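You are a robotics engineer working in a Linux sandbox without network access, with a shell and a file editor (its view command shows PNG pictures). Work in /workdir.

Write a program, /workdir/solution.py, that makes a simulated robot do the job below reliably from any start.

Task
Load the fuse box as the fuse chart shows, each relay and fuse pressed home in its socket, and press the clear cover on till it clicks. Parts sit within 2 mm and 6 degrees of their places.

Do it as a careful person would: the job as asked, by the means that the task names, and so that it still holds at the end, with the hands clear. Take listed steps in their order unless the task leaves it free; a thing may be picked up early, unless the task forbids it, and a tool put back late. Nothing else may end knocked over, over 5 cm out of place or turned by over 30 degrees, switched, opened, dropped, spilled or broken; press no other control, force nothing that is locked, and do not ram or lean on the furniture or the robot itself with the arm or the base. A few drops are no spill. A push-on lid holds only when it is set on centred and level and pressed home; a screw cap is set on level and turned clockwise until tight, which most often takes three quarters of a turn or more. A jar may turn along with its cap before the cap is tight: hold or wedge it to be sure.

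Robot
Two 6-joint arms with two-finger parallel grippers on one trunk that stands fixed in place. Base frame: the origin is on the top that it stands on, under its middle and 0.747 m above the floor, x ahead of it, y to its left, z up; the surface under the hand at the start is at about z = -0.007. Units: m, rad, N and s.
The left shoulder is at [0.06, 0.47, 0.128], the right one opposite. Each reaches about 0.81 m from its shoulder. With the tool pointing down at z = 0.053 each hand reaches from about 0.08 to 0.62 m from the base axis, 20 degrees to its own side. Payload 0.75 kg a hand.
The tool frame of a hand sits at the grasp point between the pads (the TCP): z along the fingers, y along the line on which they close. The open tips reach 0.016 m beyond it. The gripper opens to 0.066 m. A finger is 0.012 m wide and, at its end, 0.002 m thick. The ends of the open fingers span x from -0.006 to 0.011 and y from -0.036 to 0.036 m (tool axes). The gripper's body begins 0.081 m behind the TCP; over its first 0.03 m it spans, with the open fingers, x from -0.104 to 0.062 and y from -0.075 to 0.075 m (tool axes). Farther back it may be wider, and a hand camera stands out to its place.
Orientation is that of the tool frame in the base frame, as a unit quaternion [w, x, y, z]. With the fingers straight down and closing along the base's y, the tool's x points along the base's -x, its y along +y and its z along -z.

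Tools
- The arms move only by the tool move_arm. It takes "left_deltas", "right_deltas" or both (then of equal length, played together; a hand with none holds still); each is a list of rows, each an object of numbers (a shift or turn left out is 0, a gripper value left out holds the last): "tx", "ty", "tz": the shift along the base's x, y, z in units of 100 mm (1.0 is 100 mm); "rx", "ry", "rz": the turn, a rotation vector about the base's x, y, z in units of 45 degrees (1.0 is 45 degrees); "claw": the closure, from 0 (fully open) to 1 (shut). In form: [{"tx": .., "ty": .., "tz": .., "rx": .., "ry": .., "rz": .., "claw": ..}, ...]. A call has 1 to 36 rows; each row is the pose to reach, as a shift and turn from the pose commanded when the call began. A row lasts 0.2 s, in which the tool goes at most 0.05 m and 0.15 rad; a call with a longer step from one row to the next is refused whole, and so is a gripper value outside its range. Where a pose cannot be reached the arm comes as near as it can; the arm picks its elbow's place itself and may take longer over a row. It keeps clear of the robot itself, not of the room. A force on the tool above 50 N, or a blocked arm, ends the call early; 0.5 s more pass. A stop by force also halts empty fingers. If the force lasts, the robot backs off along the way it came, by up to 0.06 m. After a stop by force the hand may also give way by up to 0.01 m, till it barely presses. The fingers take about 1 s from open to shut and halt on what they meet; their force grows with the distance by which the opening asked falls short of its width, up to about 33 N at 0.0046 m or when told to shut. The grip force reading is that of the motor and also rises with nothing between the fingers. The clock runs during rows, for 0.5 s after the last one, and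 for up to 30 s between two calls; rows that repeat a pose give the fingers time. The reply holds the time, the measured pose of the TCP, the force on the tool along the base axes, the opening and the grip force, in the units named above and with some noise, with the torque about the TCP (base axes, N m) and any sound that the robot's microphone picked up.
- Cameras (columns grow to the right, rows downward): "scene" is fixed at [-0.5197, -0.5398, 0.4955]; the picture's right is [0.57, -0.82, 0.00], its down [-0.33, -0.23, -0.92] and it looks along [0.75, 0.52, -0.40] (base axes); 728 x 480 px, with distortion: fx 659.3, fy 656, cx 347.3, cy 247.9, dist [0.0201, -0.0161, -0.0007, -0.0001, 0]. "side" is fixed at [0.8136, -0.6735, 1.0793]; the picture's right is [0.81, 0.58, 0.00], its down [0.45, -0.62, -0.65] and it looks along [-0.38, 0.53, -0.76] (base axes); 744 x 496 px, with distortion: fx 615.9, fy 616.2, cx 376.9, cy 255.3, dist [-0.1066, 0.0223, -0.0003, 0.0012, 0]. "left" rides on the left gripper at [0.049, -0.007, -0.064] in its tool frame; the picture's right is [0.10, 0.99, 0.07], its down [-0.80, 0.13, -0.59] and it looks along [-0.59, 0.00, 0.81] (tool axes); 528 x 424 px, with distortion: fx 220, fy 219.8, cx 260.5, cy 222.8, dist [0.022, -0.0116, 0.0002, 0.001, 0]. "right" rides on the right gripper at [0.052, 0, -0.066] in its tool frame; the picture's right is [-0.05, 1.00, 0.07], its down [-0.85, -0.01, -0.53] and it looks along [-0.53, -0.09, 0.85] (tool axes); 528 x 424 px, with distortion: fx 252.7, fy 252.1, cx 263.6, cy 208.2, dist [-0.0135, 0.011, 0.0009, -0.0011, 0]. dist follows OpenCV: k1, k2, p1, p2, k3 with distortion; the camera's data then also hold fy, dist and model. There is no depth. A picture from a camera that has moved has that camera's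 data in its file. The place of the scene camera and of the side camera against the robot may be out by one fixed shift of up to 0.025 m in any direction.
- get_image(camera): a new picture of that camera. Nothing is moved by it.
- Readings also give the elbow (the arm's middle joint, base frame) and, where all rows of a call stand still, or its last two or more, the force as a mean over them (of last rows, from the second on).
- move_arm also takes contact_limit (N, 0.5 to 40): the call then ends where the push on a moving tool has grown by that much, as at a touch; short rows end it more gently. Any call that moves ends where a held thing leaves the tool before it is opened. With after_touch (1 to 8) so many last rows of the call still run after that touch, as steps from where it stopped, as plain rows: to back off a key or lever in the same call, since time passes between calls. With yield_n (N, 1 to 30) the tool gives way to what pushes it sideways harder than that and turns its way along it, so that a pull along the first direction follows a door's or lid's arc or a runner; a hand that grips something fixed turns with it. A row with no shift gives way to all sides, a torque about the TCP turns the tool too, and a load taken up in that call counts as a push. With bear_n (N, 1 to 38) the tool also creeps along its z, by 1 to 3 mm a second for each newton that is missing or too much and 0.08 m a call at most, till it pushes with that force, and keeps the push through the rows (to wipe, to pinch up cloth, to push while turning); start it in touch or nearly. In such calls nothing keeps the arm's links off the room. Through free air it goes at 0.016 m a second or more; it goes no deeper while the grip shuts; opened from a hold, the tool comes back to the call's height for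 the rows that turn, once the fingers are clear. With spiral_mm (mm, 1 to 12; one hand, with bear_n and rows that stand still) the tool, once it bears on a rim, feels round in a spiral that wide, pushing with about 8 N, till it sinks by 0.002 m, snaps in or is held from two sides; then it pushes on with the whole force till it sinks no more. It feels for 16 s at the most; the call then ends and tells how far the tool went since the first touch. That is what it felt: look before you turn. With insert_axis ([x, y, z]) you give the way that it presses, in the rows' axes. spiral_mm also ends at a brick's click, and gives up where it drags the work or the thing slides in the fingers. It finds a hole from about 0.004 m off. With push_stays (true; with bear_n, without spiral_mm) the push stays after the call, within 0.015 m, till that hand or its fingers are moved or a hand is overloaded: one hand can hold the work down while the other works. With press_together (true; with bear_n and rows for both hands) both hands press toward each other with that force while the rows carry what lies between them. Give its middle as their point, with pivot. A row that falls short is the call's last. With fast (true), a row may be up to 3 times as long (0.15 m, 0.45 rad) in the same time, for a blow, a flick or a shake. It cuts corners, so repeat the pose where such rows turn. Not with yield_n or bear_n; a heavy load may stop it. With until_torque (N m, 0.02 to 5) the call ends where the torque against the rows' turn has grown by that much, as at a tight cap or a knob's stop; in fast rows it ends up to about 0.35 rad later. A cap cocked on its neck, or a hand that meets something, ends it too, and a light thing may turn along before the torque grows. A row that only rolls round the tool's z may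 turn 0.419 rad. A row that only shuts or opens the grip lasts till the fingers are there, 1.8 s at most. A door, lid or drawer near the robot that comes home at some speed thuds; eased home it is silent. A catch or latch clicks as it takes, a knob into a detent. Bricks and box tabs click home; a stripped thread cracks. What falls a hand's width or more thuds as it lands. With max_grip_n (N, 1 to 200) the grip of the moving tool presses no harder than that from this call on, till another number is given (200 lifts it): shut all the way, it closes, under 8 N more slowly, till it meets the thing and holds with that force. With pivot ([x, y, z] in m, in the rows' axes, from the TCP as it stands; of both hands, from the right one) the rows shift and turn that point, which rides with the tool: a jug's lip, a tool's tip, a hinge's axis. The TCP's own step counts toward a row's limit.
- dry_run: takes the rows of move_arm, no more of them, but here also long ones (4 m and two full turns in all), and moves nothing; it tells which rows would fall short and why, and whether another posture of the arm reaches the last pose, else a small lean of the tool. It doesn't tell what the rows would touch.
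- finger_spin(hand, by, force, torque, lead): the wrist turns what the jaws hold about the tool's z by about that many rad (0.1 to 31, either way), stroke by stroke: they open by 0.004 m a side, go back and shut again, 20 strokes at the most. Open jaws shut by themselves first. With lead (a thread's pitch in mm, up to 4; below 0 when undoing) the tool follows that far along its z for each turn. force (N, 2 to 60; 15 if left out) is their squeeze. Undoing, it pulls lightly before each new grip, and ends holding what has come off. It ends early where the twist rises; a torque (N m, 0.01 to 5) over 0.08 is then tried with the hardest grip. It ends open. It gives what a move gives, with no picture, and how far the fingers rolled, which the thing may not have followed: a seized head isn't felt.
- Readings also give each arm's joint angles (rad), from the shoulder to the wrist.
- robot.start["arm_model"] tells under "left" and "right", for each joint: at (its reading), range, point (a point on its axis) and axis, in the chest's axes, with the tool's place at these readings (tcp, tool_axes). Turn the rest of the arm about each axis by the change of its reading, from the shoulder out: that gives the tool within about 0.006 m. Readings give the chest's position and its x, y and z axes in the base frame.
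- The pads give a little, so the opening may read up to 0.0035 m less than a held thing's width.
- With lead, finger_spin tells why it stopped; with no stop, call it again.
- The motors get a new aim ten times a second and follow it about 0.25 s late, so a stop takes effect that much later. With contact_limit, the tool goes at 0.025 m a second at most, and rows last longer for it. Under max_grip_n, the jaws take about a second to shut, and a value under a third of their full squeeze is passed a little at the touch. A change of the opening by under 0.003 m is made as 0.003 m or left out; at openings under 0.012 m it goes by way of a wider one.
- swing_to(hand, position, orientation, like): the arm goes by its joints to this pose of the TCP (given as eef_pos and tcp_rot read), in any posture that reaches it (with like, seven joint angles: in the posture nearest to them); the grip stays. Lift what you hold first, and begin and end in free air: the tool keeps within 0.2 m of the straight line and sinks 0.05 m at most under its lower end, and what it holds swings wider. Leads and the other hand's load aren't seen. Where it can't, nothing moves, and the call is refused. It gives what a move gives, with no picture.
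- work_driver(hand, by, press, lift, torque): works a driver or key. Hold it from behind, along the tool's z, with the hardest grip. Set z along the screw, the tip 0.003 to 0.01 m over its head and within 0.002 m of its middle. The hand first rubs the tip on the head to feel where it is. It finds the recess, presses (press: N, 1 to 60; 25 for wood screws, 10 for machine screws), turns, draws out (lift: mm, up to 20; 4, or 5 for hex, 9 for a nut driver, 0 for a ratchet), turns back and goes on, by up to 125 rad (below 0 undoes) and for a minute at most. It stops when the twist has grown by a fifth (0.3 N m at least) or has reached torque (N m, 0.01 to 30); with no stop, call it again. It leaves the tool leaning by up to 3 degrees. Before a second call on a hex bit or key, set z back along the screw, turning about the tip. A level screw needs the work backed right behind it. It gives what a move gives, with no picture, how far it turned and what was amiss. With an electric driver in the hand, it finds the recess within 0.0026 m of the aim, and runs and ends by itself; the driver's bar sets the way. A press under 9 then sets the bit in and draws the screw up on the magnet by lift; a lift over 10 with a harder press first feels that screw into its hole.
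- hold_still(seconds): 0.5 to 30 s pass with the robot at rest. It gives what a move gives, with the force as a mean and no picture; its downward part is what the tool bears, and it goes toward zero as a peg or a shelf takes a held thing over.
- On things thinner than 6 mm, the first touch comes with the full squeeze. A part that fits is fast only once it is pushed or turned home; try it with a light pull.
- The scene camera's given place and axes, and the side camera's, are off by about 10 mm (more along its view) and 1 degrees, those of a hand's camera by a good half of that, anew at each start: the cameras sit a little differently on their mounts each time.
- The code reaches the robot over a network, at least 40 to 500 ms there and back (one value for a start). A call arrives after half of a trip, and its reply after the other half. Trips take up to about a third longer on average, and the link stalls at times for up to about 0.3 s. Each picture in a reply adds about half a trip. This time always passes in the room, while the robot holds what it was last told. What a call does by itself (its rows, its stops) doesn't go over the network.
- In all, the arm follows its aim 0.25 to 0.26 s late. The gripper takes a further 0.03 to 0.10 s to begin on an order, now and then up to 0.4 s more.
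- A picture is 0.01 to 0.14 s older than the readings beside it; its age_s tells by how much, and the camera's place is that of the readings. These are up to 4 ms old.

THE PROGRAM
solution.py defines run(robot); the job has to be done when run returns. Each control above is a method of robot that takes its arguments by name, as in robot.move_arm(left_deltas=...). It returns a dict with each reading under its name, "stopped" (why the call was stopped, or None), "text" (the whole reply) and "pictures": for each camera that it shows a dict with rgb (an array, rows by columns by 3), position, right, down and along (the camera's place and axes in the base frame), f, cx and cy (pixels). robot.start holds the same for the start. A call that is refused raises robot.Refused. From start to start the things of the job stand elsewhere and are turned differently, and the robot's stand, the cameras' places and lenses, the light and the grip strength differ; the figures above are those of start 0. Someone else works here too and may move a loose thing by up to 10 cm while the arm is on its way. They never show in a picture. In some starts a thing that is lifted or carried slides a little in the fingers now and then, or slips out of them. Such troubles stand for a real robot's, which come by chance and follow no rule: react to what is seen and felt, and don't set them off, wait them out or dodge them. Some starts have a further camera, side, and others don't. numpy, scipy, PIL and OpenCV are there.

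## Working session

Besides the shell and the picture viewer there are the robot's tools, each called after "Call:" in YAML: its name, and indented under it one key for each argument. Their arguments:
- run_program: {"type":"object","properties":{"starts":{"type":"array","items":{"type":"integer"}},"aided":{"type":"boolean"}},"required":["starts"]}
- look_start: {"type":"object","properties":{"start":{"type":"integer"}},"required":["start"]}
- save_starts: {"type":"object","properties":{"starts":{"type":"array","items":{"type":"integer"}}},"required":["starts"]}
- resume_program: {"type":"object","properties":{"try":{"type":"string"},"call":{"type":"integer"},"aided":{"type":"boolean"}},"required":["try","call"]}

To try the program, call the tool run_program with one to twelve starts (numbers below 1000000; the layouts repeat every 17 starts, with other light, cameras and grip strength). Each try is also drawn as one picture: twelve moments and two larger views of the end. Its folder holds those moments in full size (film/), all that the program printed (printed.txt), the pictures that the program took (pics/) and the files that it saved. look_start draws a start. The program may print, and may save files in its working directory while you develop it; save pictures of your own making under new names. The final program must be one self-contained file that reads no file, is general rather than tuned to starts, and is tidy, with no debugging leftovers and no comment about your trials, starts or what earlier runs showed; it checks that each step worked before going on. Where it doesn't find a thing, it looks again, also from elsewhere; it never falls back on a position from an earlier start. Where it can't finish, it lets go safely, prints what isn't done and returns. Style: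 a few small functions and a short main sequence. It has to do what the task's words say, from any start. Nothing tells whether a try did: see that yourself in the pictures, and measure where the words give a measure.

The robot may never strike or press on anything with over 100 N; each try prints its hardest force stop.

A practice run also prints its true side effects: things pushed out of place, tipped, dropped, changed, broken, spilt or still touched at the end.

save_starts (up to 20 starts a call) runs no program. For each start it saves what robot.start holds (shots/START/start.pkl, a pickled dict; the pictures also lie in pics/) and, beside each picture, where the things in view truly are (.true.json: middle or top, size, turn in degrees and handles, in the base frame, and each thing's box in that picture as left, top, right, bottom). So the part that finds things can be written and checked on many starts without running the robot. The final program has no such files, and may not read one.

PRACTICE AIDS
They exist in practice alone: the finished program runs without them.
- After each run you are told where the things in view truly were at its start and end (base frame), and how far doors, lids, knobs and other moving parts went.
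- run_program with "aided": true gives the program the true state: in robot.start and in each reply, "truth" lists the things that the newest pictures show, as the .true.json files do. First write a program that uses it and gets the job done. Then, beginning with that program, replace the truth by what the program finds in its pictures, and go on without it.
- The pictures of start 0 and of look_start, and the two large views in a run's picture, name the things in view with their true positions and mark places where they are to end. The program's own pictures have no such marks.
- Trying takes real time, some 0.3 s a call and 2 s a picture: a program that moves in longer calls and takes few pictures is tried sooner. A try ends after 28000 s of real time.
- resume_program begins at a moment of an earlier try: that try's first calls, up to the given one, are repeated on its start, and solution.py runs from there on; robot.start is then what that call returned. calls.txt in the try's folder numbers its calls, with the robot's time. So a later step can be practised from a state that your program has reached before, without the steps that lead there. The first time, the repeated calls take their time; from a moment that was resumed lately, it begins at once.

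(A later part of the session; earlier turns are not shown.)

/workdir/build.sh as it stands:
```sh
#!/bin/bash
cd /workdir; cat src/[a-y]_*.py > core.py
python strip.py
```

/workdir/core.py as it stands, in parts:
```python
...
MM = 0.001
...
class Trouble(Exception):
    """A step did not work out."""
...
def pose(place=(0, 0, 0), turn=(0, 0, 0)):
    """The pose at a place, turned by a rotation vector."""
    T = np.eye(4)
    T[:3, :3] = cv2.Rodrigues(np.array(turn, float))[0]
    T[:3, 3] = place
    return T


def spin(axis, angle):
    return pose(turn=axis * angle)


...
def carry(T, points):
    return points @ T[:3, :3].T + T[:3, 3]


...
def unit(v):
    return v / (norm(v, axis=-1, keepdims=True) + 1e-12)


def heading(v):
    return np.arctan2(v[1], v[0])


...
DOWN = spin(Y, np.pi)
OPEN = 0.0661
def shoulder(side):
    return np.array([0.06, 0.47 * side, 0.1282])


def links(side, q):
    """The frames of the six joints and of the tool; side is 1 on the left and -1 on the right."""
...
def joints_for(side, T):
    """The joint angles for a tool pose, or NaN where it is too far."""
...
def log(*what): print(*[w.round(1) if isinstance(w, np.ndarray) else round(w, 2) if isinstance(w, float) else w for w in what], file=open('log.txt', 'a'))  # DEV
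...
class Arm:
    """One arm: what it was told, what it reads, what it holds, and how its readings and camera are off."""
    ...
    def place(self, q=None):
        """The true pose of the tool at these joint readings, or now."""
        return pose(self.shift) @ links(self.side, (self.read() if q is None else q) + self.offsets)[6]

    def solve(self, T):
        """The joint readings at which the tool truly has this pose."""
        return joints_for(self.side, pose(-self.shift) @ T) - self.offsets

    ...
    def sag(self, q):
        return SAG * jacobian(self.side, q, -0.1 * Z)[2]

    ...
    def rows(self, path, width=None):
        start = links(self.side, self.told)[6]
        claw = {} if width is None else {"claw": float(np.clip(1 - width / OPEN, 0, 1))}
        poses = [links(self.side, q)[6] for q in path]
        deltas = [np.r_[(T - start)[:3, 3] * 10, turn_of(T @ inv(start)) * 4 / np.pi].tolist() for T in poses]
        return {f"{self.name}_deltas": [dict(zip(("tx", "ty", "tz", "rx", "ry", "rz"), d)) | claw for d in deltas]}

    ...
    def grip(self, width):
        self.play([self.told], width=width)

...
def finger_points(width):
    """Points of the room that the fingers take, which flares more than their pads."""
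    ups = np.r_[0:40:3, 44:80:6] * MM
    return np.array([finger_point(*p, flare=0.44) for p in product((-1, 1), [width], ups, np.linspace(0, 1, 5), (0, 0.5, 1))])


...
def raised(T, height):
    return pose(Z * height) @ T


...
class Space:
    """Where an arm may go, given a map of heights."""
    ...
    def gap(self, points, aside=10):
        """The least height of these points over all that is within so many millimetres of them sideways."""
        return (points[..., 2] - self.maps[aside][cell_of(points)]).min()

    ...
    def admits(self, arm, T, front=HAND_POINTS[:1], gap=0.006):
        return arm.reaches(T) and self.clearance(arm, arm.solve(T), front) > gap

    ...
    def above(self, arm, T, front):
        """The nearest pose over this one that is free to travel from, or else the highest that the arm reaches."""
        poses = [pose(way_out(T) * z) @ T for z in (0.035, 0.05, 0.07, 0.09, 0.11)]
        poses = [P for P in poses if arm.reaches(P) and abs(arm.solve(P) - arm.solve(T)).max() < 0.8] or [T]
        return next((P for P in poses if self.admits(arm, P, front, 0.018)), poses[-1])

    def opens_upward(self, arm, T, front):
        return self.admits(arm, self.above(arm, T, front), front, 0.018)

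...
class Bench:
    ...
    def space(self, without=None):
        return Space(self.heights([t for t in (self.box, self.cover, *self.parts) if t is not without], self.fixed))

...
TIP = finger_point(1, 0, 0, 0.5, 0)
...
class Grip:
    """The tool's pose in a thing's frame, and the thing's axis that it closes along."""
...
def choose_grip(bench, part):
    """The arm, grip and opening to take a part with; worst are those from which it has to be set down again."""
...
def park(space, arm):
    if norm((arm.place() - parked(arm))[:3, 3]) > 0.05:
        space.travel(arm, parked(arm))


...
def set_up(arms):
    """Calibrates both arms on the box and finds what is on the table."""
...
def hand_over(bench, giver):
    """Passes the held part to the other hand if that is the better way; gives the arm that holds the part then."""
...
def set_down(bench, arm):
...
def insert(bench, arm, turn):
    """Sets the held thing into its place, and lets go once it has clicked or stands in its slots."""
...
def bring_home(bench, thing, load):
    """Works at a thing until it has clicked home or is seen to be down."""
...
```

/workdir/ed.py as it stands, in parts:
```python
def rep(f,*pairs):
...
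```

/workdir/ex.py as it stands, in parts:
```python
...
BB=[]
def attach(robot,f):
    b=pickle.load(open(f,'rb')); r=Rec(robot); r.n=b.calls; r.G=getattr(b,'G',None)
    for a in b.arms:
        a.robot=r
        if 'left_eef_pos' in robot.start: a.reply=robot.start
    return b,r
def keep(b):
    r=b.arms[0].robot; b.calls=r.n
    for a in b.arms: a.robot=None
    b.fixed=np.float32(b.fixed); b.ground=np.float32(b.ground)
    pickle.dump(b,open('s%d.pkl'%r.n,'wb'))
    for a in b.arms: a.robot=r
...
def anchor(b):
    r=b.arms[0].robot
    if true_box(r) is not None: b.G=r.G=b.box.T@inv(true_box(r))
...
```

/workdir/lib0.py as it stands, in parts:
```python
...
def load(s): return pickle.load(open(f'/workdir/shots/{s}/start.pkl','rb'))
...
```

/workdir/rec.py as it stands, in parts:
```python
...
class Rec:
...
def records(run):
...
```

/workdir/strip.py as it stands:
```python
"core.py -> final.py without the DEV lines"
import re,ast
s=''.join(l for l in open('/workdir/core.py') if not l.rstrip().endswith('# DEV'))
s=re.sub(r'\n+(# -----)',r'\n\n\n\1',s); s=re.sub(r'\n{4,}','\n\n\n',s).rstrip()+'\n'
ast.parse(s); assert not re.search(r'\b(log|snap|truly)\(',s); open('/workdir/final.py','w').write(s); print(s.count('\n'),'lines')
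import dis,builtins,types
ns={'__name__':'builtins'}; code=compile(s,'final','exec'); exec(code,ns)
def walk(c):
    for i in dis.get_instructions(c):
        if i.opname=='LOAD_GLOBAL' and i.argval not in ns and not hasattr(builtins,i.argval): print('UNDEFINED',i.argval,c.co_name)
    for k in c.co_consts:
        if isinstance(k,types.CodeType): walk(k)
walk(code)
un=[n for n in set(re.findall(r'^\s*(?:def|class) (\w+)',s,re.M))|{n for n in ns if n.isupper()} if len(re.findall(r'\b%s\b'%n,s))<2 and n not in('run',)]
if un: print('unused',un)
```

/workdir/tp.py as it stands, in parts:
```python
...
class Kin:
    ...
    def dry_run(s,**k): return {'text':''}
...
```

Call:
resume_program:
  try: "045_start108"
  call: 111

```text
start 108: the program ran to its end; ended at 158 s after 14 calls; force stops 0; side effects: none; picture: runs/047_start108/film.png
truly, at the start (base frame, m): fuse box middle [0.3, -0.012, 0.021], turned -87.0 degrees; power relay middle [0.266, 0.354, 0.021], turned -1.0 degrees; micro relay middle [0.434, 0.222, 0.008], turned 133.0 degrees; power relay middle [0.166, 0.228, 0.011], turned 39.0 degrees; micro relay middle [0.322, 0.161, 0.018], turned -95.0 degrees; power relay middle [0.212, 0.379, 0.011], turned -173.0 degrees; large blade fuse middle [0.357, 0.339, 0.014], turned 159.0 degrees; large blade fuse middle [0.354, 0.436, 0.004], turned 163.0 degrees; large blade fuse middle [0.107, 0.263, 0.004], turned 164.0 degrees; large blade fuse middle [0.37, 0.156, 0.014], turned -19.0 degrees; large blade fuse middle [0.222, 0.186, 0.014], turned 155.0 degrees; small blade fuse middle [0.375, -0.44, 0.003], turned -125.0 degrees; small blade fuse middle [0.173, -0.044, 0.003], turned 147.0 degrees; small blade fuse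 middle [0.091, -0.041, 0.003], turned 120.0 degrees; small blade fuse middle [0.447, -0.133, 0.003], turned 26.0 degrees; small blade fuse middle [0.279, -0.278, 0.012], turned -126.0 degrees
truly, at the end (base frame, m): fuse box middle [0.3, -0.012, 0.021], turned -87.0 degrees; power relay middle [0.266, 0.354, 0.021], turned -1.0 degrees; micro relay middle [0.434, 0.222, 0.008], turned 133.0 degrees; power relay middle [0.166, 0.228, 0.011], turned 39.0 degrees; micro relay middle [0.322, 0.161, 0.018], turned -95.0 degrees; power relay middle [0.212, 0.379, 0.011], turned -173.0 degrees; large blade fuse middle [0.357, 0.339, 0.014], turned 159.0 degrees; large blade fuse middle [0.354, 0.436, 0.004], turned 163.0 degrees; large blade fuse middle [0.107, 0.263, 0.004], turned 164.0 degrees; large blade fuse middle [0.37, 0.156, 0.014], turned -19.0 degrees; large blade fuse middle [0.222, 0.186, 0.014], turned 155.0 degrees; small blade fuse middle [0.375, -0.44, 0.003], turned -125.0 degrees; small blade fuse middle [0.173, -0.044, 0.003], turned 147.0 degrees; small blade fuse middle [0.091, -0.041, 0.003], turned 120.0 degrees; small blade fuse middle [0.447, -0.133, 0.003], turned 26.0 degrees; small blade fuse middle [0.279, -0.278, 0.012], turned -126.0 degrees
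117
now [ 21. -20. 147.  17.  66. -38.] [ 0.183 -0.37   0.06 ]
lean 39.99806510013648 stops [array([ 75.,  -5., 141., -13.,  82., -16.])] [ 0.139 -0.365  0.064]
3 0.029970679175952725 4 right hand would fall short: row 2, 3, 4 (row 2: the arm would meet the robot's body; short by 0.005 m and 0.14 rad; another posture of the arm reaches the last pose)
3 None 4 right hand would fall short: row 2, 3, 4 (row 2: the arm would meet the robot's body; short by 0.005 m and 0.14 rad; another posture of the arm reaches the last pose)
0.5 0.029970679175952725 21 right hand would fall short: row 11, 12, 13, 14, 15, 16, 17, 18, 19, 20, 21 (row 11: the arm would meet the robot's body; short by 0.003 m and 0.105 rad; another posture 
0.5 None 21 right hand would fall short: row 11, 12, 13, 14, 15, 16, 17, 18, 19, 20, 21 (row 11: the arm would meet the robot's body; short by 0.003 m and 0.105 rad; another posture 
[[0.178, -0.365, 0.06], [0.167, -0.364, 0.058], [0.157, -0.365, 0.056], [0.15, -0.366, 0.055], [0.144, -0.368, 0.055], [0.14, -0.369, 0.055], [0.138, -0.369, 0.056], [0.137, -0.368, 0.058], [0.136, -0.365, 0.061], [0.137, -0.362, 0.045], [0.136, -0.363, 0.012]]
lean 39.99806510013648 stops [array([ 75.,  -6., 141., -14.,  82., -16.])] [ 0.139 -0.366  0.065]
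3 0.025970679175952725 4 right hand would fall short: row 2, 3, 4 (row 2: the arm would meet the robot's body; short by 0.006 m and 0.157 rad; no clear posture reaches the last pose from here; it
3 None 4 right hand would fall short: row 2, 3, 4 (row 2: the arm would meet the robot's body; short by 0.006 m and 0.157 rad; no clear posture reaches the last pose from here; it
0.5 0.025970679175952725 21 right hand would fall short: row 10, 11, 12, 13, 14, 15, 16, 17, 18, 19, 20, 21 (row 10: the arm would meet the robot's body; short by 0.002 m and 0.052 rad; no clear pos
0.5 None 21 right hand would fall short: row 10, 11, 12, 13, 14, 15, 16, 17, 18, 19, 20, 21 (row 10: the arm would meet the robot's body; short by 0.002 m and 0.052 rad; no clear pos
[[0.178, -0.365, 0.06], [0.167, -0.364, 0.058], [0.157, -0.365, 0.056], [0.149, -0.367, 0.055], [0.144, -0.369, 0.055], [0.14, -0.37, 0.056], [0.138, -0.37, 0.057], [0.137, -0.37, 0.059], [0.136, -0.367, 0.062], [0.137, -0.364, 0.047], [0.137, -0.365, 0.014]]
the red small fuse cannot be gripped where it lies
```

```bash
cd /workdir && export OMP_NUM_THREADS=1 && sed -n 378,394p runs/030_start40/log.txt | cut -c1-200; cat > a.py <<'E'
from ex import *
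from rec import records
for i,(n,k,r) in enumerate(records('030_start40')):
    if 652<=i<=668:
        if n=='dry_run': print(i,n,r['text'][:100],len(k['right_deltas']))
        else: print(i,n,r['right_eef_pos'],(np.array(r['right_joint angles'])*57.3).round(),len(k.get('right_deltas',[])),[l[:150] for l in r['text'].split('\n') if 'reach' in l])
    if i>668: break
E
python a.py
```

```text
  spare []
red small fuse 1024.0 call 636
  examine 0.9 [ 0.4 -0.1  0.3] [ -0. 100.   0.] z 0.47
  examine 0.92 [ 0.2 -0.4 -0.8] [ -0. 100.   0.] z -0.42
  examine 0.88 [-0.8  0.3  0.3] [ -0. 100.   0.] z 10.25
  examine 0.88 [ 0.  -0.2 -2.4] [ -0. 100.   0.] z 0.16
  tones [14, 14, 43, 64]
  examine 0.86 [-0.1  0.   0.7] [  0. 100.   0.] z 1.2
  grip right axis 0 cost 5.53 -0.36 lean 25.0 B 11.0
    hone [-0.  -1.2 -3. ] [-0.7  0.1  2.7]
    hone [ 0.   0.8 -0.7] [-0.4  0.2 -3.8]
  hover 0.63 0.81 [ 0.5 -0.2 -0.4] [ 0.   0.8 -0.7]
    hone [ 0.1 -0.8  0.2] [-3.2  0.3 17.4]
  down [ 0.1 -0.8  0.2] [-3.2  0.3 17.4]
  width -1.23 33.0
  hold 0.86 0.0  | none
  rest [ 153.7 -182.5   19.1]Traceback (most recent call last):
  File "/workdir/a.py", line 6, in <module>
    else: print(i,n,r['right_eef_pos'],(np.array(r['right_joint angles'])*57.3).round(),len(k.get('right_deltas',[])),[l[:150] for l in r['text'].split('\n') if 'reach' in l])
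                    ~^^^^^^^^^^^^^^^^^
KeyError: 'right_eef_pos'
```

```bash
cd /workdir && export OMP_NUM_THREADS=1 && sed -i "s/        else: print(i,n,r\['right_eef/        elif n!='get_image': print(i,n,r['right_eef/" a.py && python a.py
```

```text
653 move_arm [0.3965, -0.4722, 0.0713] [-16.  11.   0. 112.  28.  72. -36.] 10 []
655 dry_run every row is in reach 8
656 move_arm [0.066, -0.2996, 0.0666] [111. -12.   0. 142. -21.  72.  48.] 20 []
658 dry_run every row is in reach 5
659 move_arm [0.1361, -0.2979, 0.059] [ 48.  -0.   0. 134.  17.  78. -39.] 11 []
661 dry_run every row is in reach 10
662 move_arm [0.0918, -0.3215, 0.0638] [ 84. -12.   0. 140.  -4.  75. 169.] 23 []
663 move_arm [0.0916, -0.3233, 0.0212] [ 83.  -4.   0. 144.  -5.  65. 171.] 6 []
664 move_arm [0.0917, -0.3213, 0.0235] [ 83.  -5.   0. 144.  -5.  65. 171.] 3 []
666 move_arm [0.0922, -0.3231, 0.0184] [ 83.  -4.   0. 144.  -5.  64. 170.] 3 []
667 move_arm [0.0919, -0.3234, 0.0184] [ 83.  -4.   0. 144.  -5.  64. 170.] 1 []
```

```bash
cd /workdir && cat > solution.py <<'E'
import sys; sys.path.insert(0,'/workdir')
from ex import *
def run(robot):
    b,r=attach(robot,'/workdir/runs/045_start108/s111.pkl'); BB.append(b)
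    p=b.parts[15]; arm=b.arms[1]; park(b.space(),arm)
    def ok(T,w=0.03):
        q=joints_for(-1,T)
        return not np.isnan(q).any() and 'fall short' not in r.dry_run(**arm.rows([q],w))['text']
    for lean in (10,35):
      for bearing in (0,25,48,70,90):
        row=[]
        for z in (0.002,0.02,0.04,0.06,0.09):
            lo,hi=0.07,0.198
            for _ in range(5):
                m=(lo+hi)/2
                T=pose(shoulder(-1)*(1,1,0),Z*np.radians(bearing))@pose((m,0,z),Y*np.radians(lean))@DOWN@pose(-TIP)
                if ok(T): hi=m
                else: lo=m
            row.append(round(hi*1e3))
        print(lean,bearing,row)
    def al(s,arm,*poses,width=None):
        T=poses[-1]; lean=np.degrees(np.arccos(-T[2,2]))
        log('END',round(lean),T[:3,2]*100,T[:3,0]*100,round(width*1e3),[int('fall short' not in r.dry_run(**arm.rows([arm.solve(raised(T,h))],width))['text']) for h in (0,.02,.04)])
        return False
    core.Space.allows=al
    try: print(choose_grip(b,p))
    except Trouble as e: print(e)
E
```

```text
(no output)
```

Call:
resume_program:
  try: "045_start108"
  call: 111

```text
start 108: the program ran to its end; ended at 189 s after 473 calls; force stops 0; side effects: none; picture: runs/048_start108/film.png
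truly, at the start (base frame, m): fuse box middle [0.3, -0.012, 0.021], turned -87.0 degrees; power relay middle [0.266, 0.354, 0.021], turned -1.0 degrees; micro relay middle [0.434, 0.222, 0.008], turned 133.0 degrees; power relay middle [0.166, 0.228, 0.011], turned 39.0 degrees; micro relay middle [0.322, 0.161, 0.018], turned -95.0 degrees; power relay middle [0.212, 0.379, 0.011], turned -173.0 degrees; large blade fuse middle [0.357, 0.339, 0.014], turned 159.0 degrees; large blade fuse middle [0.354, 0.436, 0.004], turned 163.0 degrees; large blade fuse middle [0.107, 0.263, 0.004], turned 164.0 degrees; large blade fuse middle [0.37, 0.156, 0.014], turned -19.0 degrees; large blade fuse middle [0.222, 0.186, 0.014], turned 155.0 degrees; small blade fuse middle [0.375, -0.44, 0.003], turned -125.0 degrees; small blade fuse middle [0.173, -0.044, 0.003], turned 147.0 degrees; small blade fuse middle [0.091, -0.041, 0.003], turned 120.0 degrees; small blade fuse middle [0.447, -0.133, 0.003], turned 26.0 degrees; small blade fuse middle [0.279, -0.278, 0.012], turned -126.0 degrees
truly, at the end (base frame, m): fuse box middle [0.3, -0.012, 0.021], turned -87.0 degrees; power relay middle [0.266, 0.354, 0.021], turned -1.0 degrees; micro relay middle [0.434, 0.222, 0.008], turned 133.0 degrees; power relay middle [0.166, 0.228, 0.011], turned 39.0 degrees; micro relay middle [0.322, 0.161, 0.018], turned -95.0 degrees; power relay middle [0.212, 0.379, 0.011], turned -173.0 degrees; large blade fuse middle [0.357, 0.339, 0.014], turned 159.0 degrees; large blade fuse middle [0.354, 0.436, 0.004], turned 163.0 degrees; large blade fuse middle [0.107, 0.263, 0.004], turned 164.0 degrees; large blade fuse middle [0.37, 0.156, 0.014], turned -19.0 degrees; large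 blade fuse middle [0.222, 0.186, 0.014], turned 155.0 degrees; small blade fuse middle [0.375, -0.44, 0.003], turned -125.0 degrees; small blade fuse middle [0.173, -0.044, 0.003], turned 147.0 degrees; small blade fuse middle [0.091, -0.041, 0.003], turned 120.0 degrees; small blade fuse middle [0.447, -0.133, 0.003], turned 26.0 degrees; small blade fuse middle [0.279, -0.278, 0.012], turned -126.0 degrees
10 0 [122, 122, 118, 118, 74]
10 25 [122, 118, 118, 118, 74]
10 48 [122, 122, 122, 122, 90]
10 70 [130, 122, 122, 122, 110]
10 90 [146, 142, 142, 134, 110]
35 0 [106, 114, 118, 118, 106]
35 25 [106, 114, 118, 118, 90]
35 48 [110, 114, 122, 122, 90]
35 70 [122, 122, 122, 122, 102]
35 90 [146, 146, 142, 130, 110]
the red small fuse cannot be gripped where it lies
```

```bash
cd /workdir && grep END runs/048_start108/log.txt | sed 's/  */ /g' | sort | uniq -c | head -60
```

```text
      2 END 15 [ 3.5 -25.6 -96.6] [ 13.1 -95.7 25.9] 26 [0, 0, 0]
      1 END 15 [ 3.5 -25.6 -96.6] [ 13.1 -95.7 25.9] 30 [0, 0, 0]
      1 END 15 [-25.6 -3.5 -96.6] [-95.7 -13.1 25.9] 26 [0, 0, 0]
      2 END 15 [-25.6 -3.5 -96.6] [-95.7 -13.1 25.9] 30 [0, 0, 0]
      2 END 20 [ 4.6 -33.9 -94. ] [ 12.8 -93.1 34.2] 23 [0, 0, 0]
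      3 END 20 [ 4.6 -33.9 -94. ] [ 12.8 -93.1 34.2] 26 [0, 0, 0]
      1 END 20 [ 4.6 -33.9 -94. ] [ 12.8 -93.1 34.2] 30 [0, 0, 0]
      1 END 20 [-33.9 -4.6 -94. ] [-93.1 -12.8 34.2] 23 [0, 0, 0]
      4 END 20 [-33.9 -4.6 -94. ] [-93.1 -12.8 34.2] 26 [0, 0, 0]
      1 END 20 [-33.9 -4.6 -94. ] [-93.1 -12.8 34.2] 30 [0, 0, 0]
      3 END 25 [ 5.7 -41.9 -90.6] [ 12.3 -89.8 42.3] 26 [0, 0, 0]
      1 END 25 [ 5.7 -41.9 -90.6] [ 12.3 -89.8 42.3] 30 [0, 0, 0]
      1 END 25 [-41.9 -5.7 -90.6] [-89.8 -12.3 42.3] 23 [0, 0, 0]
      4 END 25 [-41.9 -5.7 -90.6] [-89.8 -12.3 42.3] 26 [0, 0, 0]
      1 END 25 [-41.9 -5.7 -90.6] [-89.8 -12.3 42.3] 30 [0, 0, 0]
      1 END 30 [ 6.8 -49.5 -86.6] [ 11.8 -85.8 50. ] 26 [0, 0, 0]
      2 END 30 [ 6.8 -49.5 -86.6] [ 11.8 -85.8 50. ] 30 [0, 0, 0]
      1 END 30 [ 6.8 -49.5 -86.6] [-11.8 85.8 -50. ] 30 [0, 0, 0]
      1 END 30 [-49.5 -6.8 -86.6] [-85.8 -11.8 50. ] 23 [0, 0, 0]
      4 END 30 [-49.5 -6.8 -86.6] [-85.8 -11.8 50. ] 26 [0, 0, 0]
      2 END 35 [ 7.8 -56.8 -81.9] [ 11.1 -81.2 57.4] 26 [0, 0, 0]
      1 END 35 [ 7.8 -56.8 -81.9] [ 11.1 -81.2 57.4] 30 [0, 0, 0]
      1 END 35 [ 7.8 -56.8 -81.9] [-11.1 81.2 -57.4] 26 [0, 0, 0]
      2 END 35 [ 7.8 -56.8 -81.9] [-11.1 81.2 -57.4] 30 [0, 0, 0]
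      1 END 35 [-56.8 -7.8 -81.9] [ 81.2 11.1 -57.4] 26 [0, 0, 0]
      1 END 35 [-56.8 -7.8 -81.9] [ 81.2 11.1 -57.4] 30 [0, 0, 0]
      1 END 35 [-56.8 -7.8 -81.9] [-81.2 -11.1 57.4] 23 [0, 0, 0]
      2 END 40 [ 8.7 -63.7 -76.6] [ 10.4 -75.9 64.3] 26 [0, 0, 0]
      1 END 40 [ 8.7 -63.7 -76.6] [ 10.4 -75.9 64.3] 30 [0, 0, 0]
      1 END 40 [ 8.7 -63.7 -76.6] [-10.4 75.9 -64.3] 26 [0, 0, 0]
      2 END 40 [ 8.7 -63.7 -76.6] [-10.4 75.9 -64.3] 30 [0, 0, 0]
      3 END 40 [-63.7 -8.7 -76.6] [ 75.9 10.4 -64.3] 26 [0, 0, 0]
      2 END 40 [-63.7 -8.7 -76.6] [ 75.9 10.4 -64.3] 30 [0, 0, 0]
      1 END 45 [ 9.6 -70.1 -70.7] [ -9.6 70.1 -70.7] 26 [0, 0, 0]
      2 END 45 [ 9.6 -70.1 -70.7] [ -9.6 70.1 -70.7] 30 [0, 0, 0]
      2 END 45 [ 9.6 -70.1 -70.7] [ 9.6 -70.1 70.7] 26 [0, 0, 0]
      1 END 45 [ 9.6 -70.1 -70.7] [ 9.6 -70.1 70.7] 30 [0, 0, 0]
      3 END 45 [-70.1 -9.6 -70.7] [ 70. 9.6 -70.7] 26 [0, 0, 0]
      2 END 45 [-70.1 -9.6 -70.7] [ 70. 9.6 -70.7] 30 [0, 0, 0]
      2 END 50 [ 10.4 -75.9 -64.3] [ -8.7 63.7 -76.6] 26 [0, 0, 0]
      1 END 50 [ 10.4 -75.9 -64.3] [ -8.7 63.7 -76.6] 30 [0, 0, 0]
      1 END 55 [ 11.1 -81.2 -57.4] [ -7.8 56.8 -81.9] 26 [0, 0, 0]
      2 END 55 [ 11.1 -81.2 -57.4] [ -7.8 56.8 -81.9] 30 [0, 0, 0]
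```

```bash
cd /workdir && cat > solution.py <<'E'
import sys; sys.path.insert(0,'/workdir')
from ex import *
def run(robot):
    b,r=attach(robot,'/workdir/runs/045_start108/s111.pkl'); BB.append(b)
    p=b.parts[15]; arm=b.arms[1]; park(b.space(),arm)
    def ok(T,w):
        q=joints_for(-1,T)
        return not np.isnan(q).any() and 'fall short' not in r.dry_run(**arm.rows([q],w))['text']
    def scan(lean,yaw,w,flip=0,z=.002,bearing=48):
        lo,hi=0.09,0.154
        for _ in range(5):
            m=(lo+hi)/2
            T=pose(shoulder(-1)*(1,1,0),Z*np.radians(bearing))@pose((m,0,z),Z*np.radians(yaw))@spin(Y,np.radians(lean))@spin(Z,flip*np.pi*.97)@DOWN@pose(-TIP)
            if ok(T,w): hi=m
            else: lo=m
        return round(hi*1e3)
    for actual,w in ((.066,.066),(.066,.024),(.024,.024),(.024,.066)):
        arm.grip(actual); print(actual,w,[scan(10,y,w) for y in (0,45,90)])
    arm.grip(.026)
    for lean in (0,15,30,45,55):
        print(lean,[scan(lean,y,.026) for y in (-40,-25,-10,0,20,35,50)])
E
```

```text
(no output)
```

Call:
resume_program:
  try: "045_start108"
  call: 111

```text
start 108: the program ran to its end; ended at 176 s after 241 calls; force stops 0; side effects: none; picture: runs/049_start108/film.png
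truly, at the start (base frame, m): fuse box middle [0.3, -0.012, 0.021], turned -87.0 degrees; power relay middle [0.266, 0.354, 0.021], turned -1.0 degrees; micro relay middle [0.434, 0.222, 0.008], turned 133.0 degrees; power relay middle [0.166, 0.228, 0.011], turned 39.0 degrees; micro relay middle [0.322, 0.161, 0.018], turned -95.0 degrees; power relay middle [0.212, 0.379, 0.011], turned -173.0 degrees; large blade fuse middle [0.357, 0.339, 0.014], turned 159.0 degrees; large blade fuse middle [0.354, 0.436, 0.004], turned 163.0 degrees; large blade fuse middle [0.107, 0.263, 0.004], turned 164.0 degrees; large blade fuse middle [0.37, 0.156, 0.014], turned -19.0 degrees; large blade fuse middle [0.222, 0.186, 0.014], turned 155.0 degrees; small blade fuse middle [0.375, -0.44, 0.003], turned -125.0 degrees; small blade fuse middle [0.173, -0.044, 0.003], turned 147.0 degrees; small blade fuse middle [0.091, -0.041, 0.003], turned 120.0 degrees; small blade fuse middle [0.447, -0.133, 0.003], turned 26.0 degrees; small blade fuse middle [0.279, -0.278, 0.012], turned -126.0 degrees
truly, at the end (base frame, m): fuse box middle [0.3, -0.012, 0.021], turned -87.0 degrees; power relay middle [0.266, 0.354, 0.021], turned -1.0 degrees; micro relay middle [0.434, 0.222, 0.008], turned 133.0 degrees; power relay middle [0.166, 0.228, 0.011], turned 39.0 degrees; micro relay middle [0.322, 0.161, 0.018], turned -95.0 degrees; power relay middle [0.212, 0.379, 0.011], turned -173.0 degrees; large blade fuse middle [0.357, 0.339, 0.014], turned 159.0 degrees; large blade fuse middle [0.354, 0.436, 0.004], turned 163.0 degrees; large blade fuse middle [0.107, 0.263, 0.004], turned 164.0 degrees; large blade fuse middle [0.37, 0.156, 0.014], turned -19.0 degrees; large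 blade fuse middle [0.222, 0.186, 0.014], turned 155.0 degrees; small blade fuse middle [0.375, -0.44, 0.003], turned -125.0 degrees; small blade fuse middle [0.173, -0.044, 0.003], turned 147.0 degrees; small blade fuse middle [0.091, -0.041, 0.003], turned 120.0 degrees; small blade fuse middle [0.447, -0.133, 0.003], turned 26.0 degrees; small blade fuse middle [0.279, -0.278, 0.012], turned -126.0 degrees
0.066 0.066 [122, 154, 154]
0.066 0.024 [122, 154, 154]
0.024 0.024 [128, 150, 154]
0.024 0.066 [128, 150, 154]
0 [154, 154, 144, 140, 146, 154, 154]
15 [144, 136, 126, 122, 128, 138, 148]
30 [130, 122, 118, 116, 122, 128, 132]
45 [124, 122, 118, 116, 124, 128, 132]
55 [124, 122, 118, 118, 124, 128, 132]
```

```bash
cd /workdir && export OMP_NUM_THREADS=1; cat > a.py <<'E'
from ex import *
import glob
out=[]
for d in sorted(glob.glob('runs/0[2-4]*')):
    f=sorted(glob.glob(d+'/s[0-9]*.pkl'),key=lambda s:int(s.split('/s')[-1][:-4]))
    if not f or int(f[0].split('/s')[-1][:-4])>130 or int(d[5:8])<29: continue
    try: b=pickle.load(open(f[0],'rb'))
    except Exception as e: continue
    row=[]
    for a in b.arms:
        T=pose(shoulder(a.side)*(1,1,0),Z*np.radians(-48*a.side))@pose((.1218,0,.004),Y*np.radians(30))@DOWN@pose(-TIP)
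        q=a.solve(T); 
        for qq in (q,q+a.sag(q)):
            t=carry(links(a.side,qq)[6],TIP)-shoulder(a.side)*(1,1,0); row.append((round(norm(t[:2])*1e3),round(t[2]*1e3)))
    print(d[5:],row)
E
python a.py
```

```text
029_start21 [(114, 8), (116, 10), (119, 6), (122, 7)]
029_start22 [(116, 8), (119, 9), (120, 4), (122, 5)]
029_start23 [(125, 1), (127, 2), (124, 3), (126, 5)]
029_start30 [(125, -1), (128, 1), (116, 6), (118, 7)]
030_start18 [(117, 7), (119, 8), (127, 2), (130, 3)]
030_start19 [(132, -3), (134, -2), (124, 2), (126, 4)]
030_start20 [(126, 4), (128, 5), (109, 14), (111, 16)]
030_start24 [(117, 7), (119, 8), (126, 1), (128, 3)]
030_start25 [(122, 3), (125, 5), (119, 7), (121, 8)]
030_start40 [(125, 1), (127, 2), (124, 4), (126, 5)]
031_start26 [(125, 3), (127, 4), (125, 2), (127, 4)]
031_start27 [(120, 5), (122, 7), (126, 0), (128, 1)]
031_start28 [(126, 5), (128, 6), (125, 1), (128, 3)]
031_start31 [(119, 5), (121, 7), (122, 4), (125, 5)]
031_start32 [(113, 10), (115, 11), (123, 5), (125, 7)]
031_start33 [(125, 1), (127, 3), (125, 2), (128, 3)]
032_start35 [(117, 7), (119, 9), (128, 2), (131, 3)]
043_start37 [(126, 4), (128, 6), (110, 14), (112, 15)]
043_start46 [(126, 2), (129, 4), (116, 5), (118, 6)]
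043_start48 [(119, 5), (121, 7), (122, 4), (124, 5)]
043_start52 [(117, 7), (119, 8), (128, 3), (130, 4)]
045_start108 [(125, 1), (127, 2), (123, 3), (126, 5)]
047_start108 [(125, 1), (127, 2), (123, 3), (126, 5)]
```

```bash
cd /workdir && cat ed.py && cat > a.py <<'E'
from ed import rep
rep('d',
'''def way_out(T):
    """The way by which the tool leaves a low pose: upward, and outward too from under the bulging foot of the pole."""
    return Z + unit(T[:3, 3] * (1, 1, 0)) * (norm(T[:2, 3]) < 0.1)
''','''def way_out(T):
    """The way by which the tool leaves a low pose: upward, and outward too from beside the pole or an arm's base."""
    feet = [((T[:3, 3] - foot) * (1, 1, 0), reach) for foot, reach in ((0, 0.1), (shoulder(1), 0.145), (shoulder(-1), 0.145))]
    return Z + sum(unit(away) for away, reach in feet if norm(away) < reach)
''',
'def allows(self, arm, *poses, width=None):','def allows(self, arm, *poses, width=None, spare=0.008):',
'''        nearer = pose(0.008 * unit(''','''        if width and abs(arm.width() - width) > 0.008:
            arm.grip(width)  # A dry run takes the fingers as they are.
        nearer = pose(spare * unit(''',
'arm.rows(path[:36], width))["text"]','arm.rows(path[:36]))["text"]')
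rep('g',
'''    """The tool's pose in a thing's frame, and the thing's axis that it closes along."""
    T: np.ndarray
    width: float
    cost: float
    axis: int
''','''    """The tool's pose in a thing's frame, and the thing's axis that it closes along."""
    T: np.ndarray
    width: float
    cost: float
    axis: int
    rough: bool = False
''',
'''def choose_grip(bench, part):
''','''def gets_down(space, arm, T, opening, spare=0.008):
    fingers = finger_points(opening)
    return (space.opens_upward(arm, raised(T, 0.01), fingers)
            and space.allows(arm, space.above(arm, raised(T, 0.01), fingers), T, width=opening, spare=spare))


def choose_rough_grip(bench, part):
    """A pinch across the middle of a part, any way round, that only serves to fetch it from an awkward place."""
    space, middle = bench.space(part), carry(part.T, Z * (part.size[2] - part.blade) / 2)
    bearings = heading(way_out(part.T)) + np.radians(sorted(range(-180, 180, 12), key=abs))
    for short, wide, bearing, lean, arm in product((-3, -1, 1, 3), (True, False), bearings, (0.5, 0.15), bench.arms):
        T = pose(middle, Z * bearing) @ pose(X * short * MM, Y * lean) @ DOWN @ pose(-TIP)
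        width = np.ptp(carry(inv(T) @ part.T, part.corners)[..., 1])
        opening = OPEN if wide else width + 0.005
        if (space.admits(arm, T) and space.gap(carry(T, finger_points(opening)), 0) > -0.003
                and gets_down(space, arm, T, opening, 0)):
            log('  grip', arm.name, 'rough', short, wide, np.degrees(bearing), lean)  # DEV
            return arm, Grip(inv(part.T) @ T, width, 0, 2, rough=True), opening
    raise Trouble(f"the {part.name} cannot be gripped where it lies")


def choose_grip(bench, part):
''',
'''        T, fingers = part.T @ grip.T, finger_points(opening)
        if space.opens_upward(arm, raised(T, 0.01), fingers) and space.allows(arm, space.above(arm, T, fingers), T, width=opening):
''','''        if gets_down(space, arm, part.T @ grip.T, opening):
''',
'''            return arm, grip, opening
    raise Trouble(f"the {part.name} cannot be gripped where it lies")
''','''            return arm, grip, opening
    return choose_rough_grip(bench, part)
''')
rep('h',
'''    arm = hand_over(bench, arm)
    turn =''','''    if grip.rough:
        return set_down(bench, arm)
    arm = hand_over(bench, arm)
    turn =''')
E
python a.py && ./build.sh && cat > solution.py <<'E'
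import sys; sys.path.insert(0,'/workdir')
from ex import *
def run(robot):
    b,r=attach(robot,'/workdir/runs/045_start108/s111.pkl'); BB.append(b)
    p=b.parts[15]; p.compared=True; core.TRIES=4
    bring_home(b,p,load_part); print(p.home)
E
```

```text
def rep(f,*pairs):
    import glob
    f=glob.glob('/workdir/src/%s_*.py'%f)[0]; s=open(f).read()
    for a,b in zip(pairs[::2],pairs[1::2]):
        if isinstance(a,tuple):
            i=s.index(a[0]); j=s.index(a[1],i+1) if a[1] else len(s); s=s[:i]+b+s[j:]
        else:
            assert s.count(a)==1,(s.count(a),a); s=s.replace(a,b)
    open(f,'w').write(s)
1802 lines
```

Call:
resume_program:
  try: "045_start108"
  call: 111
  aided: true

```text
start 108: the program ran to its end; ended at 190 s after 31 calls; force stops 0; side effects: none; picture: runs/050_start108/film.png
truly, at the start (base frame, m): fuse box middle [0.3, -0.012, 0.021], turned -87.0 degrees; power relay middle [0.266, 0.354, 0.021], turned -1.0 degrees; micro relay middle [0.434, 0.222, 0.008], turned 133.0 degrees; power relay middle [0.166, 0.228, 0.011], turned 39.0 degrees; micro relay middle [0.322, 0.161, 0.018], turned -95.0 degrees; power relay middle [0.212, 0.379, 0.011], turned -173.0 degrees; large blade fuse middle [0.357, 0.339, 0.014], turned 159.0 degrees; large blade fuse middle [0.354, 0.436, 0.004], turned 163.0 degrees; large blade fuse middle [0.107, 0.263, 0.004], turned 164.0 degrees; large blade fuse middle [0.37, 0.156, 0.014], turned -19.0 degrees; large blade fuse middle [0.222, 0.186, 0.014], turned 155.0 degrees; small blade fuse middle [0.375, -0.44, 0.003], turned -125.0 degrees; small blade fuse middle [0.173, -0.044, 0.003], turned 147.0 degrees; small blade fuse middle [0.091, -0.041, 0.003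], turned 120.0 degrees; small blade fuse middle [0.447, -0.133, 0.003], turned 26.0 degrees; small blade fuse middle [0.279, -0.278, 0.012], turned -126.0 degrees
truly, at the end (base frame, m): fuse box middle [0.301, -0.012, 0.021], turned -87.0 degrees; power relay middle [0.266, 0.354, 0.021], turned -1.0 degrees; micro relay middle [0.434, 0.222, 0.008], turned 133.0 degrees; power relay middle [0.166, 0.228, 0.011], turned 39.0 degrees; micro relay middle [0.322, 0.161, 0.018], turned -95.0 degrees; power relay middle [0.212, 0.379, 0.011], turned -173.0 degrees; large blade fuse middle [0.357, 0.339, 0.014], turned 159.0 degrees; large blade fuse middle [0.354, 0.436, 0.004], turned 163.0 degrees; large blade fuse middle [0.107, 0.263, 0.004], turned 164.0 degrees; large blade fuse middle [0.37, 0.156, 0.014], turned -19.0 degrees; large blade fuse middle [0.222, 0.186, 0.014], turned 155.0 degrees; small blade fuse middle [0.375, -0.44, 0.003], turned -125.0 degrees; small blade fuse middle [0.173, -0.044, 0.003], turned 147.0 degrees; small blade fuse middle [0.091, -0.041, 0.003], turned 120.0 degrees; small blade fuse middle [0.447, -0.133, 0.003], turned 26.0 degrees; small blade fuse middle [0.279, -0.278, 0.012], turned -126.0 degrees
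True
```

```bash
cd /workdir && uniq -c runs/050_start108/log.txt | sed 's/  */ /g' | cut -c1-220 | head -60
```

```text
 1 red small fuse 150.7 call 111
 1 examine 0.9 [ 0.3 0.9 -0.2] [ -0. 100. 0.] z -0.01
 1 grip right axis 0 cost 3.81 -0.23 lean 55.0 B 11.0
 1 hone [-0.8 -1.3 -0.6] [1.1 0.6 3.4]
 1 hone [0.4 0.4 0.4] [-1.2 0.2 -3.1]
 1 hover 0.52 0.46 [0.1 0. 0.2] [0.4 0.4 0.4] 
 1 hone [-0.6 -1.4 0.4] [0.2 3.4 9.8]
 1 hone [0.3 0.8 1.1] [-0.7 1.3 -3. ]
 1 hone [-0. 0.9 0.8] [ 0.4 -1.3 7.3]
 1 down [-0. 0.9 0.8] [ 0.4 -1.3 7.3]
 1 width -1.17 20.8
 1 hold 0.75 0.0 | none
 1 hold 0.77 0.0 | none
 1 box [ 0.2 0.6 -0.1] -0.08 0.81 210
 1 hold 0.92 0.0 | none
 1 box [ 0. 0. -0.2] 0.03 0.75 390
 1 hone [-0.9 -0. -1.7] [ 4.3 6.1 -2.6]
 1 hone [ 0.2 -0.4 -1.7] [ 6.5 7.6 -2.1]
 1 over [-0.1 0.7 2.2] [ 0.5 0.1 -0.1] | box [1 1 0]
 1 push 11 [ 0.6 -0.8 -0.7] [-2.7 -3.9 7.7]
 1 push 20 [ 1. -0.2 -9.2] [ 1.5 1.2 13.2]
 1 push 20 [ 1. -0.2 -9.2] [ 1.5 1.2 13.2] snap
```

```bash
cd /workdir && cat > a.py <<'E'
from ed import rep
rep('g',
'''    for short, wide, bearing, lean, arm in product((-3, -1, 1, 3), (True, False), bearings, (0.5, 0.15), bench.arms):
        T = pose(middle, Z * bearing) @ pose(X * short * MM, Y * lean) @ DOWN @ pose(-TIP)
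''','''    for short, wide, bearing, lean, flip, arm in product((-2, 1, 4), (False, True), bearings, (0.5, 0.15), (np.pi, 0), bench.arms):
        T = pose(middle, Z * bearing) @ pose(X * short * MM, Y * lean) @ spin(Z, flip) @ DOWN @ pose(-TIP)
''','width + 0.005','width + 0.007','np.degrees(bearing), lean)','np.degrees(bearing), lean, flip)')
E
python a.py && ./build.sh && cat > solution.py <<'E'
import sys; sys.path.insert(0,'/workdir')
from ex import *
def run(robot):
    b,r=attach(robot,'/workdir/runs/045_start108/s111.pkl'); BB.append(b)
    p=b.parts[15]; p.compared=True; core.TRIES=1; old=core.choose_grip; core.choose_grip=core.choose_rough_grip
    bring_home(b,p,load_part); core.choose_grip=old; core.TRIES=3
    bring_home(b,p,load_part); print(p.home)
E
```

```text
1802 lines
```

Call:
resume_program:
  try: "045_start108"
  call: 111
  aided: true

```text
start 108: the program ran to its end; ended at 315 s after 125 calls; force stops 0; side effects: none; picture: runs/051_start108/film.png
truly, at the start (base frame, m): fuse box middle [0.3, -0.012, 0.021], turned -87.0 degrees; power relay middle [0.266, 0.354, 0.021], turned -1.0 degrees; micro relay middle [0.434, 0.222, 0.008], turned 133.0 degrees; power relay middle [0.166, 0.228, 0.011], turned 39.0 degrees; micro relay middle [0.322, 0.161, 0.018], turned -95.0 degrees; power relay middle [0.212, 0.379, 0.011], turned -173.0 degrees; large blade fuse middle [0.357, 0.339, 0.014], turned 159.0 degrees; large blade fuse middle [0.354, 0.436, 0.004], turned 163.0 degrees; large blade fuse middle [0.107, 0.263, 0.004], turned 164.0 degrees; large blade fuse middle [0.37, 0.156, 0.014], turned -19.0 degrees; large blade fuse middle [0.222, 0.186, 0.014], turned 155.0 degrees; small blade fuse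 middle [0.375, -0.44, 0.003], turned -125.0 degrees; small blade fuse middle [0.173, -0.044, 0.003], turned 147.0 degrees; small blade fuse middle [0.091, -0.041, 0.003], turned 120.0 degrees; small blade fuse middle [0.447, -0.133, 0.003], turned 26.0 degrees; small blade fuse middle [0.279, -0.278, 0.012], turned -126.0 degrees
truly, at the end (base frame, m): fuse box middle [0.3, -0.012, 0.021], turned -87.0 degrees; power relay middle [0.266, 0.354, 0.021], turned -1.0 degrees; micro relay middle [0.434, 0.222, 0.008], turned 133.0 degrees; power relay middle [0.166, 0.228, 0.011], turned 39.0 degrees; micro relay middle [0.322, 0.161, 0.018], turned -95.0 degrees; power relay middle [0.212, 0.379, 0.011], turned -173.0 degrees; large blade fuse middle [0.357, 0.339, 0.014], turned 159.0 degrees; large blade fuse middle [0.354, 0.436, 0.004], turned 163.0 degrees; large blade fuse middle [0.107, 0.263, 0.004], turned 164.0 degrees; large blade fuse middle [0.37, 0.156, 0.014], turned -19.0 degrees; large blade fuse middle [0.222, 0.186, 0.014], turned 155.0 degrees; small blade fuse middle [0.375, -0.44, 0.003], turned -125.0 degrees; small blade fuse middle [0.173, -0.044, 0.003], turned 147.0 degrees; small blade fuse middle [0.091, -0.041, 0.003], turned 120.0 degrees; small blade fuse middle [0.447, -0.133, 0.003], turned 26.0 degrees; small blade fuse middle [0.279, -0.278, 0.012], turned -126.0 degrees
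A step failed: the red small fuse did not sit right in the fingers
True
```

```bash
cd /workdir && grep -v hone runs/051_start108/log.txt | uniq -c | sed 's/  */ /g' | cut -c1-220 | head -60
```

```text
 1 red small fuse 150.7 call 111
 1 examine 0.91 [ 0.3 0.8 -0.2] [ -0. 100. 0.] z -0.01
 1 grip right rough -2 False 46.5 0.5 0
 1 hover 0.89 1.07 [ 0.2 -0. 0.2] [-0.5 0.5 -0.6] 
 1 down [0.7 0.3 1.1] [ 5.1 0.2 15.9]
 1 width -13.95 21.2
 1 TROUBLE the red small fuse did not sit right in the fingers
 1 red small fuse 172.1 call 130
 1 again
 1 box [-1.9 -1.5 0.1] 3.21 0.89 1184
 1 settle 0.61 [0.4 2.4 0.4]
 1 settle 0.59 [-1.4 0.5 0.5]
 1 rack [np.float64(0.13), np.float64(0.62)] [ 0.7 -0.3 1. ]
 1 settle 0.52 [-3.3 0.5 0.3]
 1 rack [np.float64(0.06), np.float64(0.55)] [ 0.7 -1.5 -0.5]
 1 spare [(('small', 'warm'), np.float64(0.54)), (('power', 'black'), np.float64(0.54)), (('power', 'black'), np.float64(0.46)), (('power', 'black'), np.float64(0.42)), (('micro', 'grey'), np.float64(0.42)), (('power', '
 1 red small fuse 227.3 call 185
 1 examine 0.85 [ 0.1 1.1 -1.2] [ -0. 100. -0.] z -0.2
 4 dry
 1 grip right axis 2 cost 15.47 7.82 lean 35.0 A 11.0
 1 hover 0.78 1.07 [ 0.4 0.1 -0.1] [ 0.2 0.1 -0.2] 
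 1 down [1.9 1.3 2.1] [0.8 2.3 2.7]
 1 width -1.07 21.7
 1 hold 0.85 0.0 | none
 1 hold 0.88 0.0 | none
 1 meet [221.5 -50.7 117.5] 0.25 1.3 114.16
 1 both 0.53 [0.3 0.1 0.3] 0.63 [ 0.7 -0. 0. ] | none
 1 down [0.7 1. 0.1] [ 0.2 -0.2 4.1]
 1 width -1.17 20.8
 1 taken 0.66 [-0.4 -0.4 0.1] 1.56
 1 hold 0.95 0.0 | none
 1 box [ 0.2 -0.3 0.1] -0.07 0.73 440
 1 hold 0.96 0.0 | none
 1 box [-0.1 0. 0.1] -0.05 0.57 703
 1 over [1.1 0.1 5.3] [ 0.1 -0.5 0.2] | box [0 0 0]
 1 push 11 [-0.1 -0.5 -0.7] [ 0.4 -2.2 4.8]
 1 push 20 [ 0.3 0.8 -10.5] [ 0.8 -9.8 13.9]
 1 push 20 [ 0.3 0.8 -10.5] [ 0.8 -9.8 13.9] snap
```

```bash
cd /workdir && cat > a.py <<'E'
from ed import rep
rep('h',
'''    if not -0.004 - thing.blade * (grip.axis == 2) < arm.width() - grip.width < 0.002:
''','''    narrowest = 0.002 if grip.rough else grip.width - 0.004 - thing.blade * (grip.axis == 2)
    if not narrowest < arm.width() < grip.width + 0.002:
''')
E
python a.py && ./build.sh && cat > solution.py <<'E'
import sys; sys.path.insert(0,'/workdir')
from ex import *
def run(robot):
    r=Rec(robot); b=set_up([Arm(r,h) for h in ('left','right')]); anchor(b); BB.append(b); keep(b)
    p=min((p for p in b.parts if p.T is not None),key=lambda p:norm(p.T[:2,3]-(.14,-.378))); p.compared=True
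    a=b.arms[1]; T=pose(shoulder(-1)*(1,1,0),Z*np.radians(48))@pose((.1218,0,.004),Y*np.radians(30))@DOWN@pose(-TIP)
    print(p.name,'r',norm((carry(links(-1,a.solve(T))[6],TIP)-shoulder(-1))[:2]).round(3))
    if '142' in os.getcwd():
        core.TRIES=1; old=core.choose_grip; core.choose_grip=core.choose_rough_grip
        bring_home(b,p,load_part); core.choose_grip=old
    core.TRIES=6
    bring_home(b,p,load_part); print(p.home)
E
```

```text
1803 lines
```

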